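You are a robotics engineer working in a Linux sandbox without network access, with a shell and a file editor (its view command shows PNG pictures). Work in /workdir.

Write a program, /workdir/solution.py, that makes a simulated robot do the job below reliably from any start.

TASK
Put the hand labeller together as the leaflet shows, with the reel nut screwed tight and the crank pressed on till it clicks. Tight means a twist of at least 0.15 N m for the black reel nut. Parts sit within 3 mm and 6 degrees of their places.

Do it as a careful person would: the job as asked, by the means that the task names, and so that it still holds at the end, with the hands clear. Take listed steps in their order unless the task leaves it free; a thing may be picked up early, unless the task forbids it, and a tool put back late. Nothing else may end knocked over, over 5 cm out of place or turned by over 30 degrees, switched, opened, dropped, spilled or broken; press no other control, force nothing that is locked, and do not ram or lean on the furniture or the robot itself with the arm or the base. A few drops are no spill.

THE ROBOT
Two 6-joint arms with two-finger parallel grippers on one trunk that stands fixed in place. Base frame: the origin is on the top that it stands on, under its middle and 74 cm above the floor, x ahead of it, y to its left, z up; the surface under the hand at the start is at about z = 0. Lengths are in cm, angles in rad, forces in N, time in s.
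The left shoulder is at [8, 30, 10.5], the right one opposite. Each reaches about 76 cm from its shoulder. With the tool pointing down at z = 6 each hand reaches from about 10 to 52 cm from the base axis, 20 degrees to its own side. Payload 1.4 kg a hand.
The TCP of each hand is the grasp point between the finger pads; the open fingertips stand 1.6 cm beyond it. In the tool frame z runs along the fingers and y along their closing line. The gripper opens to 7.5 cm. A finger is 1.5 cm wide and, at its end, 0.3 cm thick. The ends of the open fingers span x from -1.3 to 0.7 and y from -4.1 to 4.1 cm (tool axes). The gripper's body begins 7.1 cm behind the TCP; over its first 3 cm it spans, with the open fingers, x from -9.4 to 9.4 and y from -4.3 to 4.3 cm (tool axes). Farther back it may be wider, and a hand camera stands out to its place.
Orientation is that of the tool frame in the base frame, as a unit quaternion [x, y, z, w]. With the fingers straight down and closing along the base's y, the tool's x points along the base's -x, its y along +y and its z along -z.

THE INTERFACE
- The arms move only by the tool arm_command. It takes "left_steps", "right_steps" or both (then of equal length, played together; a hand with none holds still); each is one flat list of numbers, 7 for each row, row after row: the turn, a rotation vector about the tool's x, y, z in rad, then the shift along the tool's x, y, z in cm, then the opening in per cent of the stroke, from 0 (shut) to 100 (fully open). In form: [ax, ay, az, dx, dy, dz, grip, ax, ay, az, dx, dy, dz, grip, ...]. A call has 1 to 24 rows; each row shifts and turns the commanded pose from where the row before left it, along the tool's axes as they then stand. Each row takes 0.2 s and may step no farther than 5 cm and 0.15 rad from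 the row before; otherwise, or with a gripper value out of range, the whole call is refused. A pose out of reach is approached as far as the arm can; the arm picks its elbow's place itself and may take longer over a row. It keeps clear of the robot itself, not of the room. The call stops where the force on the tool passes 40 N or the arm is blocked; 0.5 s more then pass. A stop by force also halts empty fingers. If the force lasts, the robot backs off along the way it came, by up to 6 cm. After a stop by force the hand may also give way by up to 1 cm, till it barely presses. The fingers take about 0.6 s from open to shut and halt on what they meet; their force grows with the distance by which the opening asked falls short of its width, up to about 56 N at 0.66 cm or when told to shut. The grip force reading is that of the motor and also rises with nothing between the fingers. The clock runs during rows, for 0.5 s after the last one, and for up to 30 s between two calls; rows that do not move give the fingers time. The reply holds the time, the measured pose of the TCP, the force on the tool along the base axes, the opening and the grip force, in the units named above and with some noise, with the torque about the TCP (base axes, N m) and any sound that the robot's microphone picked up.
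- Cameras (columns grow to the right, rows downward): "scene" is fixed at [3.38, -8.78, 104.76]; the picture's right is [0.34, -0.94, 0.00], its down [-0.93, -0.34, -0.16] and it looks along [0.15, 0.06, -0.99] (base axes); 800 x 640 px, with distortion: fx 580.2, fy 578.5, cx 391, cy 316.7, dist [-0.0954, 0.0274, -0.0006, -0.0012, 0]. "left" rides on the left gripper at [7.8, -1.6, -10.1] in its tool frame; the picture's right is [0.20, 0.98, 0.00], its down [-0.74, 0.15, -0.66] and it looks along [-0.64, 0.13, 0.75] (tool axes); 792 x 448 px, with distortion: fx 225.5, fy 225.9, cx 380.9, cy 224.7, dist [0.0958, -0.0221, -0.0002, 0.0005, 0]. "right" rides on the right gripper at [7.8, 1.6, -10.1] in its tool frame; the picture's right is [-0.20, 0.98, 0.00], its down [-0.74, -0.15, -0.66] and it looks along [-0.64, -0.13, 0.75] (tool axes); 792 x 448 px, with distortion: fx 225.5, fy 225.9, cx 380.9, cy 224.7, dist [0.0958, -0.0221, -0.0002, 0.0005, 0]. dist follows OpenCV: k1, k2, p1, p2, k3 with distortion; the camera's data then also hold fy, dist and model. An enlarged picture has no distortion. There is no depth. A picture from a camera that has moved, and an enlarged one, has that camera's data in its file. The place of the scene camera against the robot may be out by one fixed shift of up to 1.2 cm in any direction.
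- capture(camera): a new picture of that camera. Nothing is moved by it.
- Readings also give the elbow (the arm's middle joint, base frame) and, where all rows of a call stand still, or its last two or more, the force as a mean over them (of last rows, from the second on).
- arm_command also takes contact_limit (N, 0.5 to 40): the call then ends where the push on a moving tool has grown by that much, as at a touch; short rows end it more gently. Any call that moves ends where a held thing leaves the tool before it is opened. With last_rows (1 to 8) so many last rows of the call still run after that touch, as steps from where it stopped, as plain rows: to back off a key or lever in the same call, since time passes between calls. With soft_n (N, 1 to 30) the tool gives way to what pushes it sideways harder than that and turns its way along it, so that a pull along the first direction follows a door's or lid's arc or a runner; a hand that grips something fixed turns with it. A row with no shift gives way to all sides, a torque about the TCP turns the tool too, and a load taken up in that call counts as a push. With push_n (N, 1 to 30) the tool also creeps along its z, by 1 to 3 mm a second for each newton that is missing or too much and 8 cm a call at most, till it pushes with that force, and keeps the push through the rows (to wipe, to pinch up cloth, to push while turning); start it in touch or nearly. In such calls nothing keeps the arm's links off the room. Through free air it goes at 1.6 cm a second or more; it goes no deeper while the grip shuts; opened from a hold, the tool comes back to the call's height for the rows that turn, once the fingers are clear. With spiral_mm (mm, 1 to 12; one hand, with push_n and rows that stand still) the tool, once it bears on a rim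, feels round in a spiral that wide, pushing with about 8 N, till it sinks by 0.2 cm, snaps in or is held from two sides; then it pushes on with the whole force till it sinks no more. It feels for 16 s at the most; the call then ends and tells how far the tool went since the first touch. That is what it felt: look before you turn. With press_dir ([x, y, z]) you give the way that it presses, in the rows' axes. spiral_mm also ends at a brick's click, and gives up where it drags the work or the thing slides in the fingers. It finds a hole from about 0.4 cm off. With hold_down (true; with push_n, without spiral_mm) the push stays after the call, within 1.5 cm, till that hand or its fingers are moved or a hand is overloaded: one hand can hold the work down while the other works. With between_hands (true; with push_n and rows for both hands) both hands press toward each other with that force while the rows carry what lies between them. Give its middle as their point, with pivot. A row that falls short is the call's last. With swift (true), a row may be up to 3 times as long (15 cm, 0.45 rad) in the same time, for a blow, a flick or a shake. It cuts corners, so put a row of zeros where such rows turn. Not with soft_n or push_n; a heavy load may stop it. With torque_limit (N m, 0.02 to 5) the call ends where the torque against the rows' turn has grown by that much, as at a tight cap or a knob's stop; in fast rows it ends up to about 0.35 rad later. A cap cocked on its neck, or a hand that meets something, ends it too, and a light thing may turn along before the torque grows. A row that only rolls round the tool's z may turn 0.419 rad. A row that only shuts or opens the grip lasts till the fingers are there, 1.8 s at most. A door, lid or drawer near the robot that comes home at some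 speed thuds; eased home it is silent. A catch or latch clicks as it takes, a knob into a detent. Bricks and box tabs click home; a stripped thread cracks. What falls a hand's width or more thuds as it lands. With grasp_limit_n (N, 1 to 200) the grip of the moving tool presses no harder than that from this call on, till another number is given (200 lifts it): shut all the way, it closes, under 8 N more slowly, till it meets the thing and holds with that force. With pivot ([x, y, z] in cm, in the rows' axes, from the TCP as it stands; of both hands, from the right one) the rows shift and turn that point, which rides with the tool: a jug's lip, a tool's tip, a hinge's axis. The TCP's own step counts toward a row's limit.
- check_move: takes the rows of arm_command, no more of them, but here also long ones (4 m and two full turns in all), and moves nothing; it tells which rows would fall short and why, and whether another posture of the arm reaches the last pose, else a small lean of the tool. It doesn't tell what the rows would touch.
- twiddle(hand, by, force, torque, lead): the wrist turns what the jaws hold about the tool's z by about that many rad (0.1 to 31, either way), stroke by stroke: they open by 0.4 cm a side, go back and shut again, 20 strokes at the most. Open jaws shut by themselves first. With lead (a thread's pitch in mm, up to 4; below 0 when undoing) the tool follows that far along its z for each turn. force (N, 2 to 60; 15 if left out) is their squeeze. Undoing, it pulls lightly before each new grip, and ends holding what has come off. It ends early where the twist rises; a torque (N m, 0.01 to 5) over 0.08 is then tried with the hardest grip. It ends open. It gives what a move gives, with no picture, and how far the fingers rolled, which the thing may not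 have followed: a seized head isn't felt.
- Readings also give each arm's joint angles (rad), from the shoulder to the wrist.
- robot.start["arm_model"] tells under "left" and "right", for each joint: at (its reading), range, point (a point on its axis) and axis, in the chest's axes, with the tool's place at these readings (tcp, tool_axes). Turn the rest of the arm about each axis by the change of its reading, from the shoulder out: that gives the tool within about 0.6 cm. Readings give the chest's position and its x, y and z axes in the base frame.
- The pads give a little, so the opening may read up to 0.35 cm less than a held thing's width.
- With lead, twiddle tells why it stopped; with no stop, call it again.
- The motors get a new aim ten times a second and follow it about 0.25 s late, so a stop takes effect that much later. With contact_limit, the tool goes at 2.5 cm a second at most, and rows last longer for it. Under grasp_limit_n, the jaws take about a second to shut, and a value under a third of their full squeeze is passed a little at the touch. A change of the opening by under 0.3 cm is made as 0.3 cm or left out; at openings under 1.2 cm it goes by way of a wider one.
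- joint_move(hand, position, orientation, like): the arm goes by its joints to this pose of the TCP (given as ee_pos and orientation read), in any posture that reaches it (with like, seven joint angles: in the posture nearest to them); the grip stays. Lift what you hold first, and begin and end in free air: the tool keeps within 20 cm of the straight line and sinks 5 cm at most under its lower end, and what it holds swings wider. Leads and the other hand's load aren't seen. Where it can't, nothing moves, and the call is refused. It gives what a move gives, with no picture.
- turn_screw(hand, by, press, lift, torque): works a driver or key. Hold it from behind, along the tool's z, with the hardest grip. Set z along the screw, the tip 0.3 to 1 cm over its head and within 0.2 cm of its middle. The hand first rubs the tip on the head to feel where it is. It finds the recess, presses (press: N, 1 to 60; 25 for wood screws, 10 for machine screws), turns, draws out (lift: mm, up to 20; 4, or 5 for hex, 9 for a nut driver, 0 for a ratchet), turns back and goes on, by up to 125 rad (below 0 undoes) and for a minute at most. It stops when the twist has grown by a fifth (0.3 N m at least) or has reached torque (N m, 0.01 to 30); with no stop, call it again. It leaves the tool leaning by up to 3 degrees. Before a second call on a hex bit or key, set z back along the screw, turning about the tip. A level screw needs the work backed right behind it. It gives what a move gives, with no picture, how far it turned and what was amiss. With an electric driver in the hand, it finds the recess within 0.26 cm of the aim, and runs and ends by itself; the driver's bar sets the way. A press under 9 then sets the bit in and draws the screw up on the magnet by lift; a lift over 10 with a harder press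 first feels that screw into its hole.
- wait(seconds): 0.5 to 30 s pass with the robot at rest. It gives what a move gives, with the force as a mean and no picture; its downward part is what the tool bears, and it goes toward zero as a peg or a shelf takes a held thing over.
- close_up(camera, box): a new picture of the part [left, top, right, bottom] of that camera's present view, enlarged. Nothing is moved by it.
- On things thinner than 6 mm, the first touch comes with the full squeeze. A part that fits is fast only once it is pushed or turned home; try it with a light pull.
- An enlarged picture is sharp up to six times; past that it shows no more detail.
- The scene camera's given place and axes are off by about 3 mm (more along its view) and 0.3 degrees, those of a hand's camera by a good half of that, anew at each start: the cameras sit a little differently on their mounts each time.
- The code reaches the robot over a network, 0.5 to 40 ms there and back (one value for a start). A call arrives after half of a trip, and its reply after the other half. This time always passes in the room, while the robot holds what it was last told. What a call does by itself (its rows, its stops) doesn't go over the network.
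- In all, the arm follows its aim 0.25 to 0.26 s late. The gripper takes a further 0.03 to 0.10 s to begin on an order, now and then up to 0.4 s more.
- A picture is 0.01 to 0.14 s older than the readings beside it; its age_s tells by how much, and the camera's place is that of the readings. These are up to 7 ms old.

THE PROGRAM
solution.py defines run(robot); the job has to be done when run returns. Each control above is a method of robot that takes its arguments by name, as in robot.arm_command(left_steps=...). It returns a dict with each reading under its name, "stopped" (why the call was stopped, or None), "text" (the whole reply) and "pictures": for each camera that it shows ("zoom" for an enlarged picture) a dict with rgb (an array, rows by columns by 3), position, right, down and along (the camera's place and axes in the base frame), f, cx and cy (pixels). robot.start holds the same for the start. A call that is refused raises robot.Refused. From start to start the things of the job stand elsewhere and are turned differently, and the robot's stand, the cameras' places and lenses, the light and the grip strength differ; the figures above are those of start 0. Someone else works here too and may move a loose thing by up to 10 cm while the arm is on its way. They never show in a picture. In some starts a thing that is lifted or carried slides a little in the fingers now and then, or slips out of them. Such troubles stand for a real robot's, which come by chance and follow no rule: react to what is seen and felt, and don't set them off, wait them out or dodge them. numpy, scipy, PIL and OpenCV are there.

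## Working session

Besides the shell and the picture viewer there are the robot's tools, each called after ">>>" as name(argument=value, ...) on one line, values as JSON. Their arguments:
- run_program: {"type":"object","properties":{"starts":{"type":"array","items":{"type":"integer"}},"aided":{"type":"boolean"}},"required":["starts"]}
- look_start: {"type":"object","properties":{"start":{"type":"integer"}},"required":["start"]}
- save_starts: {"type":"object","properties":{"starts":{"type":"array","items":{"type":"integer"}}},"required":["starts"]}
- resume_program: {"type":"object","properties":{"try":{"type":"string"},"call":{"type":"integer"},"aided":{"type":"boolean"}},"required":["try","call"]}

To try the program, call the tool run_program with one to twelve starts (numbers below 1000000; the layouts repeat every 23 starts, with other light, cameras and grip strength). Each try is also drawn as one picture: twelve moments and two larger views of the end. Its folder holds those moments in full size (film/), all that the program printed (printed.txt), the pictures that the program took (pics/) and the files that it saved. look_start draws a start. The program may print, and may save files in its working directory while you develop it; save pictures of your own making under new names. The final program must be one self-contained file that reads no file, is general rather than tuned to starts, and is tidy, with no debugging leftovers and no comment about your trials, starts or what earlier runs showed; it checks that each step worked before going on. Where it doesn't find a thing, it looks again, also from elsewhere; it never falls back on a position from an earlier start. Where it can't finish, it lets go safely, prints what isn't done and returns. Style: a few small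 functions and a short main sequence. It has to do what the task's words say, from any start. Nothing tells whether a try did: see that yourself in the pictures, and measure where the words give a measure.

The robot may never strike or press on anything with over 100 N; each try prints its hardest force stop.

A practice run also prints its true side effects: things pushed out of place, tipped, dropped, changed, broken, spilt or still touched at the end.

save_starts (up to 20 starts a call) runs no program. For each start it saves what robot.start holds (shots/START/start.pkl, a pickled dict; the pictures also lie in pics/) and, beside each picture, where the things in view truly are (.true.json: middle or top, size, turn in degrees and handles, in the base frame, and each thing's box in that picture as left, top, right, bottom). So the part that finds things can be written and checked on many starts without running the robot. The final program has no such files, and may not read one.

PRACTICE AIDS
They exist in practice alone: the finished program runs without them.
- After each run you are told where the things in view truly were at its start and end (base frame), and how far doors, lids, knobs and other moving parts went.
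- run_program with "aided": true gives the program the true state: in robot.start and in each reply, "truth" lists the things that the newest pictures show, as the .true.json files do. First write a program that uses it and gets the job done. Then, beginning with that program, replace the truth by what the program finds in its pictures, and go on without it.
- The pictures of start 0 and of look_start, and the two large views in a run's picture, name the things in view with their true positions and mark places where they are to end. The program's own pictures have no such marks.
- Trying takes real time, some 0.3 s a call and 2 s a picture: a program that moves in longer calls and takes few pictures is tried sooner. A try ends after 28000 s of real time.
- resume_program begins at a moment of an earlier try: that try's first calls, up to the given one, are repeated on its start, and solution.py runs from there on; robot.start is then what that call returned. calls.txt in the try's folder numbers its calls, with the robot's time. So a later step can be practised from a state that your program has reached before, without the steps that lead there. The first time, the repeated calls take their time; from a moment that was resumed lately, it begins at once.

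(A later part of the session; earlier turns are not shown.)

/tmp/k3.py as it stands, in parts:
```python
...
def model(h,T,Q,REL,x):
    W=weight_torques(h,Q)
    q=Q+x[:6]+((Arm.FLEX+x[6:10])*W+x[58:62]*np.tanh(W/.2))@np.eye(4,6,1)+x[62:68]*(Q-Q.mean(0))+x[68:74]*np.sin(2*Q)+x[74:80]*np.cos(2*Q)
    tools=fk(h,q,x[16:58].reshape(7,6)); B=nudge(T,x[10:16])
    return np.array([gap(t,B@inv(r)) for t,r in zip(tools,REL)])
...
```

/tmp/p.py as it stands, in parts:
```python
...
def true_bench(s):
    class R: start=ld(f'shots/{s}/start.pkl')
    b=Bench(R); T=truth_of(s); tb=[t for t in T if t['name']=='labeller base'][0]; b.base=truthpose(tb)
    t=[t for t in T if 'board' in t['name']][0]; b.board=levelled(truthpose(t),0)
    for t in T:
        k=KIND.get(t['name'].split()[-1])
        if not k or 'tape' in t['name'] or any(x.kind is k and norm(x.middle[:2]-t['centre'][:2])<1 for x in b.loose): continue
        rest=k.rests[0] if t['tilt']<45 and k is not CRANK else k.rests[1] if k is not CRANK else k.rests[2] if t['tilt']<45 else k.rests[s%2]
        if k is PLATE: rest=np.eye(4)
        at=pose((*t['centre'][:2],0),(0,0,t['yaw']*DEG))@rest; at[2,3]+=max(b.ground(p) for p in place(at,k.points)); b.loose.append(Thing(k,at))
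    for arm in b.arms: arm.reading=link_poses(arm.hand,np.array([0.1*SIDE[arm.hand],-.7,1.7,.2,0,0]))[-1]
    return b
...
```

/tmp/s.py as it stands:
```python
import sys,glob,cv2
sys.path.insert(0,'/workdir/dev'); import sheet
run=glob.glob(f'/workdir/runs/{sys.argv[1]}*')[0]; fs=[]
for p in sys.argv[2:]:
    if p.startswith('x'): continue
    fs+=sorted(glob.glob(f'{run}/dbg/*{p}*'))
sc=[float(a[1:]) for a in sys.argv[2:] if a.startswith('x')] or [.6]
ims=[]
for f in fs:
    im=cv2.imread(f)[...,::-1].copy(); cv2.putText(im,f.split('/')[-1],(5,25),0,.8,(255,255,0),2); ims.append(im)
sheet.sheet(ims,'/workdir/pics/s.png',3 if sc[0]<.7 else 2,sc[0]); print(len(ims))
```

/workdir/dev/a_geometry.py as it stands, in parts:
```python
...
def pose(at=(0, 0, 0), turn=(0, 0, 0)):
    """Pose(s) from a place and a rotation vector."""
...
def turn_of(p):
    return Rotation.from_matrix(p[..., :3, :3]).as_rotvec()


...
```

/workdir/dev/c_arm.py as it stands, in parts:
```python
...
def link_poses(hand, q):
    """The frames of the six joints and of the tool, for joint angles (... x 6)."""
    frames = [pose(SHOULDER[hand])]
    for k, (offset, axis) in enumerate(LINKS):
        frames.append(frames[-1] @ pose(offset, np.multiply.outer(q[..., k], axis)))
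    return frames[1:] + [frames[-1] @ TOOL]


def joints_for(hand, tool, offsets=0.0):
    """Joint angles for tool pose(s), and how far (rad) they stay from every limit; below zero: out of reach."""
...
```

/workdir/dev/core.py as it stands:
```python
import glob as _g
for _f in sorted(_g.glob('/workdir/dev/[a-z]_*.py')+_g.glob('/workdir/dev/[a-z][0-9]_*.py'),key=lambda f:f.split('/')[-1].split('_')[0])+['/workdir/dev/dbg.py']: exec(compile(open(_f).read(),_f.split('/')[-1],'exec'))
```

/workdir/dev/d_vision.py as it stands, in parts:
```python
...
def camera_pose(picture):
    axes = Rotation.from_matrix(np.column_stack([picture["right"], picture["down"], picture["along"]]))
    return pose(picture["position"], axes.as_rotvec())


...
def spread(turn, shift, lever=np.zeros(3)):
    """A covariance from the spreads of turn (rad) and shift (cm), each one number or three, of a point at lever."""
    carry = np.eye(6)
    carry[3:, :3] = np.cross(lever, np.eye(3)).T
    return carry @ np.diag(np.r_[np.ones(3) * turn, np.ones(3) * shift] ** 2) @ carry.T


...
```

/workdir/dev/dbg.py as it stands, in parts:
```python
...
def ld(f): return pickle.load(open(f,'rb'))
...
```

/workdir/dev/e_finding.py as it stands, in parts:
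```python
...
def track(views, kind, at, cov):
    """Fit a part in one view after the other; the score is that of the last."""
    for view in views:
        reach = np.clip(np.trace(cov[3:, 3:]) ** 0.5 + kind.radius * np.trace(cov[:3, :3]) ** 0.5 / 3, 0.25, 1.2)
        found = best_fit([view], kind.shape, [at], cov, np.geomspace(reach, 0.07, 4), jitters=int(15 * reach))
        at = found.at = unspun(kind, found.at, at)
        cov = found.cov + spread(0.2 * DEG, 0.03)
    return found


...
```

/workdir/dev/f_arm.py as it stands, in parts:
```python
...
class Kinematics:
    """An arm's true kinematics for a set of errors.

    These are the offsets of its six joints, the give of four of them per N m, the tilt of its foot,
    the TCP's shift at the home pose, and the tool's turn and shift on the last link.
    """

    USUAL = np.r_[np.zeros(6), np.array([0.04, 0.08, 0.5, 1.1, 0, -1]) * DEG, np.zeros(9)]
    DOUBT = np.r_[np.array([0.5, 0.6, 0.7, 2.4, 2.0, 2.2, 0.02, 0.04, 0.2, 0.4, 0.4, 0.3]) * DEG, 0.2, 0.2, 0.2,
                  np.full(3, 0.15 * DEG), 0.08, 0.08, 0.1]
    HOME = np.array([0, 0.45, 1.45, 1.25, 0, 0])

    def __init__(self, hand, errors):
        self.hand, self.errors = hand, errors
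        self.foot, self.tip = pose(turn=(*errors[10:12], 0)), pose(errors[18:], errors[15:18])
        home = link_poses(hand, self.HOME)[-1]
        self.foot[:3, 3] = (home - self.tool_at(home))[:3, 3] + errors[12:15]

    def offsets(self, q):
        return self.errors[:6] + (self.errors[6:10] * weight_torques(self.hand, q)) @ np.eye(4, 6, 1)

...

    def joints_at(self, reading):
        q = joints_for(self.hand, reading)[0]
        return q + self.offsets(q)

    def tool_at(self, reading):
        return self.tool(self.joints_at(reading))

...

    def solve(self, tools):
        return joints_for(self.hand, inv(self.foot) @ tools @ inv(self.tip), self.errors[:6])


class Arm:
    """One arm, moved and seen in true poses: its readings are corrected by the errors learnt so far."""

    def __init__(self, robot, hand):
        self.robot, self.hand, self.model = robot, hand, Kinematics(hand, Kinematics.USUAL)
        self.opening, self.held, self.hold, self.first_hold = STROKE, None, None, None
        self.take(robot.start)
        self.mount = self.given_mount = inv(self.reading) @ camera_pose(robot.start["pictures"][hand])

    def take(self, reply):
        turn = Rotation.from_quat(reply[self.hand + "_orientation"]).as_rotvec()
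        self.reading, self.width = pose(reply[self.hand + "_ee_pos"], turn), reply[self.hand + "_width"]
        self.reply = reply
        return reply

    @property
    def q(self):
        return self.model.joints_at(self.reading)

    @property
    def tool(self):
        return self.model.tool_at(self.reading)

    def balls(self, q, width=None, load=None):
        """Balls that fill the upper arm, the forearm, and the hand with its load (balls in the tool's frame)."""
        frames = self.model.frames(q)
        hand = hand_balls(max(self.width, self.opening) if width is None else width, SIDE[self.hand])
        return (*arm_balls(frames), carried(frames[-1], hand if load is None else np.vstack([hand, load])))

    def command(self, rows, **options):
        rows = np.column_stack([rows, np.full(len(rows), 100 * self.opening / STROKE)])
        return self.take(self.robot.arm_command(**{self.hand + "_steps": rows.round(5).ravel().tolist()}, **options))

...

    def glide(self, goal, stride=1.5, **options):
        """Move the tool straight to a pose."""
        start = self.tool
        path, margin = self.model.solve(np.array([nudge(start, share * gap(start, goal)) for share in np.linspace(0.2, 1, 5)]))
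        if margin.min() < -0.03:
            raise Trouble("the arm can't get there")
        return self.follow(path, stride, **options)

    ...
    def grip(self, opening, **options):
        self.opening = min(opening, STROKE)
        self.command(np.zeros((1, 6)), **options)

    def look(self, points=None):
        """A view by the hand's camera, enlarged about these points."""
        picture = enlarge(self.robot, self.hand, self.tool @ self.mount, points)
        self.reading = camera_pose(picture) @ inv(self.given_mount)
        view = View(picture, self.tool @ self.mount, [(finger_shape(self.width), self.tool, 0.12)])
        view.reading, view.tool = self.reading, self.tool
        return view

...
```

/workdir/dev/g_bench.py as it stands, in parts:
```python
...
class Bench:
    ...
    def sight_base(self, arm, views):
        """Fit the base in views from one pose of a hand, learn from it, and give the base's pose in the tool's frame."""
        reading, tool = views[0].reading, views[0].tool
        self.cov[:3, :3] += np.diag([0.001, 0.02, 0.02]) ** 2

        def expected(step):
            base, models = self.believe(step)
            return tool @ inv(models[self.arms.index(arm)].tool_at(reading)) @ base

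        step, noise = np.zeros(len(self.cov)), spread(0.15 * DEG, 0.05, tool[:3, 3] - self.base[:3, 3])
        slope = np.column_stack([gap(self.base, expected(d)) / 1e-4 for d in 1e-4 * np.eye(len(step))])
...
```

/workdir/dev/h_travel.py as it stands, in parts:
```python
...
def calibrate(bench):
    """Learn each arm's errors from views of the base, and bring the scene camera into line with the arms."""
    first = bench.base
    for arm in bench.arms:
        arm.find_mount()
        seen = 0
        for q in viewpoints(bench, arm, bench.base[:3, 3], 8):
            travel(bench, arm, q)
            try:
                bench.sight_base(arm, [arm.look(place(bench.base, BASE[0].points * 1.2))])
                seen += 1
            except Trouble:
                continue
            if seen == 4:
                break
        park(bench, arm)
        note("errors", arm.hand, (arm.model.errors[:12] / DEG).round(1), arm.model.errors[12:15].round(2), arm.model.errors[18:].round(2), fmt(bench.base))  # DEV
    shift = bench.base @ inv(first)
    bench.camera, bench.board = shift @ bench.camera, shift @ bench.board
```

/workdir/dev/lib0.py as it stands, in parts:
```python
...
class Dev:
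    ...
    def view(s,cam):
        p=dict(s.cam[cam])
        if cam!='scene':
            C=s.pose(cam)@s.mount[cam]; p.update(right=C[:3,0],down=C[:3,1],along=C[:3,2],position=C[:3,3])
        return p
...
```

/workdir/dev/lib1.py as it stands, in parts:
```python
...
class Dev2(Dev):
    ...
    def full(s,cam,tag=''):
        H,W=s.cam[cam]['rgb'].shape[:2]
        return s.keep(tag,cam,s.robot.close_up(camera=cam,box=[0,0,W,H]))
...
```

```bash
cd /workdir; grep 'errors\|sight' runs/011*/log.txt | cut -c1-200; python - <<'E'
exec(open('/workdir/dev/core.py').read())
out=ld(glob.glob('runs/011*/play.pkl')[0])
for h in HANDS:
    o=[x for x in out if x[0]==h]; d=np.degrees([x[2]-x[1] for x in o]); e=np.degrees([x[3]-x[2] for x in o]); g=np.array([x[4] for x in o]); e-=e.mean(0)
    print(h,'pose sd',np.degrees(g[:,:3].std(0)).round(3),g[:,3:].std(0).round(3),'joint sd',e.std(0).round(3),'slope vs sign',[np.polyfit(np.tanh(d[:,j]/.2),e[:,j],1)[0].round(3) for j in range(6)])
    print(' track err sd',np.degrees([x[2]-x[6] for x in o]).std(0).round(2))
    for j in (0,5): print(' ',j,[(float(a),float(b)) for a,b in zip(d[:14,j].round(2),e[:14,j].round(2))])
E
```

```text
[12 t19 r21] sight left score 0.61 seen 290 reach 3.1 chi 4 [-0.3  -0.2  -0.05] [-2.1  3.3 -3.9]
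[15 t28 r29] sight left score 0.71 seen 434 reach 0.8 chi 3 [ 0.07  0.1  -0.14] [-0.3 -0.1  0.5]
[17 t31 r33] sight left score 0.62 seen 718 reach 0.5 chi 1 [ 0.13  0.06 -0.01] [ 0.  -0.1 -0.1]
[19 t35 r36] sight left score 0.67 seen 731 reach 0.5 chi 3 [-0.18 -0.02 -0.08] [-0.1  0.1  0.1]
[20 t40 r39] errors left [ 0.1 -0.1 -0.  -1.8  0.9 -3.6  0.   0.1  0.5  1.   0.3 -1.2] [0.   0.02 0.08] [0.   0.08 0.04] [27.94  8.05  1.1 ] [ -0.  -0. -90.]
[27 t48 r49] sight right score 0.63 seen 698 reach 2.5 chi 3 [-1.14 -0.02  0.37] [1.9 2.6 2.3]
[30 t55 r56] sight right score 0.76 seen 559 reach 0.5 chi 2 [ 0.25 -0.17 -0.03] [-0.  -0.4 -0. ]
[32 t58 r59] sight right score 0.73 seen 634 reach 0.5 chi 1 [-0.07 -0.06  0.02] [-0.1  0.  -0. ]
[34 t61 r62] sight right score 0.70 seen 864 reach 0.5 chi 2 [-0.03  0.05 -0.07] [-0.2  0.2 -0. ]
[35 t66 r67] errors right [ 0.1  0.1 -0.4  2.6  0.3  2.4  0.   0.1  0.5  1.  -0.  -1. ] [-0.02  0.08  0.08] [ 0.02 -0.05  0.06] [27.98  7.95  1.1 ] [ -0.  -0. -90.]
[39 t72 r75] sight right score 0.68 seen 548 reach 0.5 chi 11 [-0.12 -0.2   0.05] [-0.2  0.   0.3]
[92 t114 r129] sight left score 0.64 seen 740 reach 0.5 chi 2 [ 0.1   0.04 -0.01] [-0.1 -0.1 -0.1]
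left pose sd [0.084 0.082 0.149] [0.054 0.056 0.02 ] joint sd [0.151 0.074 0.076 0.086 0.082 0.056] slope vs sign [np.float64(-0.168), np.float64(-0.055), np.float64(0.025), np.float64(-0.062), np.float64(-0.084), np.float64(-0.051)]
 track err sd [0.14 0.24 0.2  0.23 0.32 0.47]
  0 [(0.03, 0.05), (0.5, -0.19), (0.91, -0.17), (-1.16, 0.15), (0.04, 0.09), (-0.95, 0.17), (0.32, -0.16), (-0.79, 0.17), (1.86, -0.22), (-1.07, 0.12), (-0.13, 0.12), (-2.24, 0.16), (2.46, -0.18), (0.27, -0.12)]
  5 [(-0.13, 0.11), (-0.53, 0.03), (0.21, -0.02), (0.43, -0.01), (2.23, -0.06), (-0.4, 0.06), (-1.35, 0.06), (-0.24, 0.05), (2.45, -0.1), (-2.24, -0.01), (-0.44, 0.04), (3.38, -0.06), (-2.64, 0.02), (-0.89, 0.05)]
right pose sd [0.054 0.067 0.141] [0.088 0.052 0.035] joint sd [0.135 0.058 0.101 0.062 0.074 0.041] slope vs sign [np.float64(-0.141), np.float64(-0.026), np.float64(-0.052), np.float64(-0.007), np.float64(-0.074), np.float64(-0.017)]
 track err sd [0.09 0.29 0.42 0.49 0.3  0.29]
  0 [(-0.01, -0.15), (-0.0, -0.11), (-0.42, 0.22), (0.28, -0.15), (-0.79, 0.17), (0.93, -0.16), (-0.07, 0.01), (0.03, 0.01), (0.34, -0.15), (-0.34, 0.16), (0.01, 0.15), (1.31, -0.1), (-1.18, 0.14), (-0.7, 0.11)]
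  5 [(-0.05, -0.02), (0.41, -0.04), (0.58, -0.02), (-0.56, 0.01), (-0.16, -0.01), (-3.66, 0.09), (2.55, -0.1), (1.5, -0.0), (-2.92, 0.05), (1.88, -0.02), (0.15, -0.01), (0.7, 0.02), (-0.04, 0.02), (-0.59, -0.06)]
```

```bash
cd /workdir
cp /tmp/s.py dev/show.py; cp /tmp/p.py dev/plan_test.py
python - <<'E'
s=open('dev/f_arm.py').read()
s=s.replace("""    the TCP's shift at the home pose, and the tool's turn and shift on the last link.""","""    the TCP's shift at the home pose, the tool's turn and shift on the last link, and the play of the first joint.""")
s=s.replace("* DEG, np.zeros(9)]","* DEG, np.zeros(9), 0.15 * DEG]").replace("0.08, 0.08, 0.1]","0.08, 0.08, 0.1, 0.05 * DEG]")
s=s.replace("pose(errors[18:], errors[15:18])","pose(errors[18:21], errors[15:18])\n        self.play = errors[21] * np.eye(6)[0]")
s=s.replace("""        home = link_poses(hand, self.HOME)[-1]
        self.foot[:3, 3] = (home - self.tool_at(home))[:3, 3] + errors[12:15]""","""        self.foot[:3, 3] = (link_poses(hand, self.HOME)[-1] - self.tool(self.joints(self.HOME, 0)))[:3, 3] + errors[12:15]""")
a=s.index("    def joints_at("); b=s.index("    def solve(")
s=s[:a]+'''    def joints(self, motors, slack):
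        """The true joint angles; slack (-1 to 1) tells against which side of its play the first motor lies."""
        return motors + self.offsets(motors) - slack * self.play

    def motors(self, q, slack):
        return q - self.offsets(q - self.offsets(q)) + np.multiply.outer(slack, self.play)

'''+s[b:]
a=s.index("    def take(self"); b=s.index("    def balls(")
s=s[:a]+'''    def take(self, reply):
        turn = Rotation.from_quat(reply[self.hand + "_orientation"]).as_rotvec()
        self.motors = joints_for(self.hand, pose(reply[self.hand + "_ee_pos"], turn))[0]
        self.width, self.reply = reply[self.hand + "_width"], reply
        return reply

    @property
    def q(self):
        return self.model.joints(self.motors, self.slack)

    @property
    def tool(self):
        return self.model.tool(self.q)

'''+s[b:]
s=s.replace("""        self.take(robot.start)
        self.mount = self.given_mount = inv(self.reading) @ camera_pose""","""        self.slack = 0.0
        self.take(robot.start)
        self.mount = self.given_mount = inv(link_poses(hand, self.motors)[-1]) @ camera_pose""")
a=s.index("    def command(self"); b=s.index("    def glide(")
s=s[:a]+'''    def drive(self, motors, **options):
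        """One call that takes the motors from where they are through these angles, a row for each."""
        motors = np.vstack([self.motors, motors])
        tools = link_poses(self.hand, motors)[-1]
        steps = inv(tools[:-1]) @ tools[1:]
        rows = np.hstack([turn_of(steps), steps[:, :3, 3]])
        rows /= np.maximum(np.maximum(norm(rows[:, :3], axis=1) / 0.149, norm(rows[:, 3:], axis=1) / 4.9), 1)[:, None]
        rows = np.column_stack([rows, np.full(len(rows), 100 * self.opening / STROKE)])
        reply = self.take(self.robot.arm_command(**{self.hand + "_steps": rows.round(5).ravel().tolist()}, **options))
        swings = np.r_[motors[0, 0], motors[1:, 0] - motors[-1, 0] + self.motors[0]]
        self.slack = slack_along(swings if np.ptp(swings) > 2 * DEG else swings[[0, -1]], self.slack, 0.15 * DEG)[-1]
        return reply["stopped"]

    def follow(self, way, stride=3.5, **options):
        """Move through joint angles, easing in and out; tells why it stopped on the way, if it did."""
        way = np.vstack([self.q, way])
        way = np.vstack([np.linspace(a, b, 40, endpoint=False) for a, b in zip(way, way[1:])] + [way[-1]])
        motors = self.model.motors(way, slack_along(way[:, 0], self.slack, 0.04 * DEG))
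        tools = link_poses(self.hand, motors)[-1]
        steps = inv(tools[:-1]) @ tools[1:]
        effort = np.maximum(norm(steps[:, :3, 3], axis=1) / stride, norm(turn_of(steps), axis=1) / 0.13)
        effort = np.cumsum(np.r_[0, effort + 1e-9])
        calls = np.linspace(0, effort[-1], 2 + int(effort[-1] / 20))
        for first, last in zip(calls, calls[1:]):
            count = np.arange(int(min(3 * (last - first) + 1, last - first + 3)))
            pace = np.cumsum(np.minimum(np.minimum(count + 1, count[::-1] + 1), 3))
            marks = first + (last - first) * pace / pace[-1]
            stopped = self.drive(np.column_stack([np.interp(marks, effort, joint) for joint in motors.T]), **options)
            if stopped:
                return stopped
        return None

'''+s[b:]
s=s.replace("self.command(np.zeros((1, 6)), **options)","self.drive(self.motors, **options)")
s=s.replace("self.reading = camera_pose(picture) @ inv(self.given_mount)","self.motors = joints_for(self.hand, camera_pose(picture) @ inv(self.given_mount))[0]")
s=s.replace("view.reading, view.tool = self.reading, self.tool","view.tool = self.tool")
s=s.replace('''class Arm:''','''def slack_along(angles, slack, play):
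    """The slack of a joint with this much play at each of a row of angles."""
    return np.array(list(itertools.accumulate(np.diff(angles), lambda s, d: np.clip(s + d / play, -1, 1), initial=slack)))


class Arm:''')
open('dev/f_arm.py','w').write(s)
s=open('dev/g_bench.py').read()
s=s.replace("reading, tool = views[0].reading, views[0].tool","tool = arm.tool")
s=s.replace("""            return tool @ inv(models[self.arms.index(arm)].tool_at(reading)) @ base""","""            model = models[self.arms.index(arm)]
            return tool @ inv(model.tool(model.joints(arm.motors, arm.slack))) @ base""")
s=s.replace("from one pose of a hand, learn","from the hand's present pose, learn")
open('dev/g_bench.py','w').write(s)
s=open('dev/e_finding.py').read()
s=s.replace("spread(0.2 * DEG, 0.03)","spread(0.2 * DEG, (0.05, 0.05, 0.025))")
open('dev/e_finding.py','w').write(s)
s=open('dev/h_travel.py').read()
s=s.replace("arm.model.errors[18:].round(2)","arm.model.errors[18:21].round(2), (arm.model.errors[21] / DEG).round(2)")
open('dev/h_travel.py','w').write(s)
s=open('dev/plan_test.py').read().replace("arm.reading=link_poses(arm.hand,np.array([0.1*SIDE[arm.hand],-.7,1.7,.2,0,0]))[-1]","arm.motors=np.array([0.1*SIDE[arm.hand],-.7,1.7,.2,0,0])"); open('dev/plan_test.py','w').write(s)
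E
python dev/plan_test.py 7; cp dev/main_dev.txt solution.py
```

```text
7 roller 1.0l 0/0 | roller 1.1l 10/10 | nest 1.4r 0/0 | plate 1.7l 20/20 | hub 1.1l 10/10 | roll 1.0l 0/0 | cover 1.0l 0/0 | nut 1.6l 0/0 | spool 1.4r 20/20 | drum 1.2r 10/10 | crank 6.3r 52/42
```

>>> run_program(starts=[7], aided=true)

```text
start 7: the program crashed; ended at 316 s after 254 calls; force stops 0; side effects: labeller drum is still touched; picture: runs/012_start7/film.png
truly, at the start (base frame, cm): labeller base middle [28.0, 8.0, 4.3], turned -90.0 degrees; grey reel hub middle [44.4, 38.3, 2.1], turned 142.0 degrees; ampoule label roll middle [29.5, 26.5, 1.9], turned -90.0 degrees; red reel cover middle [20.7, 38.6, 1.5], turned -166.0 degrees; white guide roller middle [11.3, -0.3, 1.4], turned -114.0 degrees; white guide roller middle [8.3, -9.4, 1.4], turned -138.0 degrees; steel peel plate middle [41.0, 2.0, 2.5], turned -90.0 degrees; blue take-up spool middle [26.8, -13.0, 2.3], turned 74.0 degrees; black drive drum middle [39.4, -3.9, 2.8], turned -96.0 degrees; orange ampoule nest middle [18.0, -15.2, 1.6], turned -3.0 degrees; black reel nut middle [43.1, 10.2, 1.5], turned -161.0 degrees; crank middle [33.6, -18.1, 1.8], turned 96.0 degrees; labeller work board middle [30.0, 8.0, 1.0], turned -90.0 degrees; labeller leaflet middle [57.5, 8.0, 13.3], turned -90.0 degrees
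truly, at the end (base frame, cm): labeller base middle [28.0, 8.0, 4.3], turned -90.0 degrees; grey reel hub middle [29.2, 15.8, 3.6], turned 97.0 degrees; ampoule label roll middle [29.1, 15.9, 3.7], turned -104.0 degrees; red reel cover middle [29.2, 15.8, 5.6], turned 124.0 degrees; white guide roller middle [26.2, 7.6, 3.7], turned -25.0 degrees; white guide roller middle [22.8, 11.6, 3.7], turned -155.0 degrees; steel peel plate middle [24.0, 4.4, 4.0], turned -90.0 degrees; blue take-up spool middle [32.2, 8.0, 3.8], turned 90.0 degrees; black drive drum middle [39.3, -3.8, 2.8], turned -96.0 degrees; orange ampoule nest middle [23.9, -1.2, 3.1], turned -90.0 degrees; black reel nut middle [43.1, 10.2, 1.5], turned -161.0 degrees; crank middle [33.6, -18.1, 1.8], turned 96.0 degrees; labeller work board middle [30.0, 8.0, 1.0], turned -90.0 degrees; labeller leaflet middle [57.5, 8.0, 13.3], turned -90.0 degrees
Traceback (most recent call last):
  File "solution.py", line 12, in run
    take(bench,arm,thing,grasp)
    ~~~~^^^^^^^^^^^^^^^^^^^^^^^
  File "k_steps.py", line 56, in take
<run_path>.Trouble: the black drum isn't between the fingers as it should be
```

```bash
cd /workdir; ls dev; wc -l dev/*.py; ls runs
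```

```text
a_geometry.py
b2_parts.py
b_shapes.py
ba.py
basegroups.pkl
c_arm.py
core.py
d_vision.py
dbg.py
e_finding.py
f_arm.py
fit_arm_error.py
fit_finger.py
fit_parts.py
g_bench.py
h_travel.py
i_survey.py
j_plan.py
k_steps.py
lib0.py
lib1.py
main_dev.txt
plan_test.py
sheet.py
show.py
   75 dev/a_geometry.py
   99 dev/b2_parts.py
   86 dev/b_shapes.py
   43 dev/ba.py
   98 dev/c_arm.py
    2 dev/core.py
  175 dev/d_vision.py
   58 dev/dbg.py
  132 dev/e_finding.py
  158 dev/f_arm.py
   21 dev/fit_arm_error.py
   42 dev/fit_finger.py
   43 dev/fit_parts.py
  129 dev/g_bench.py
   93 dev/h_travel.py
   76 dev/i_survey.py
  132 dev/j_plan.py
  119 dev/k_steps.py
   66 dev/lib0.py
   20 dev/lib1.py
   26 dev/plan_test.py
   21 dev/sheet.py
   11 dev/show.py
 1725 total
002_start0
003_start0
004_start0
005_start2
005_start7
005_start9
006_start1
006_start2
006_start3
006_start5
007_start0
007_start1
007_start10
007_start11
007_start2
007_start3
007_start4
007_start5
007_start6
007_start7
007_start8
007_start9
008_start0
008_start11
009_start11
009_start5
010_start7
011_start7
012_start7
```

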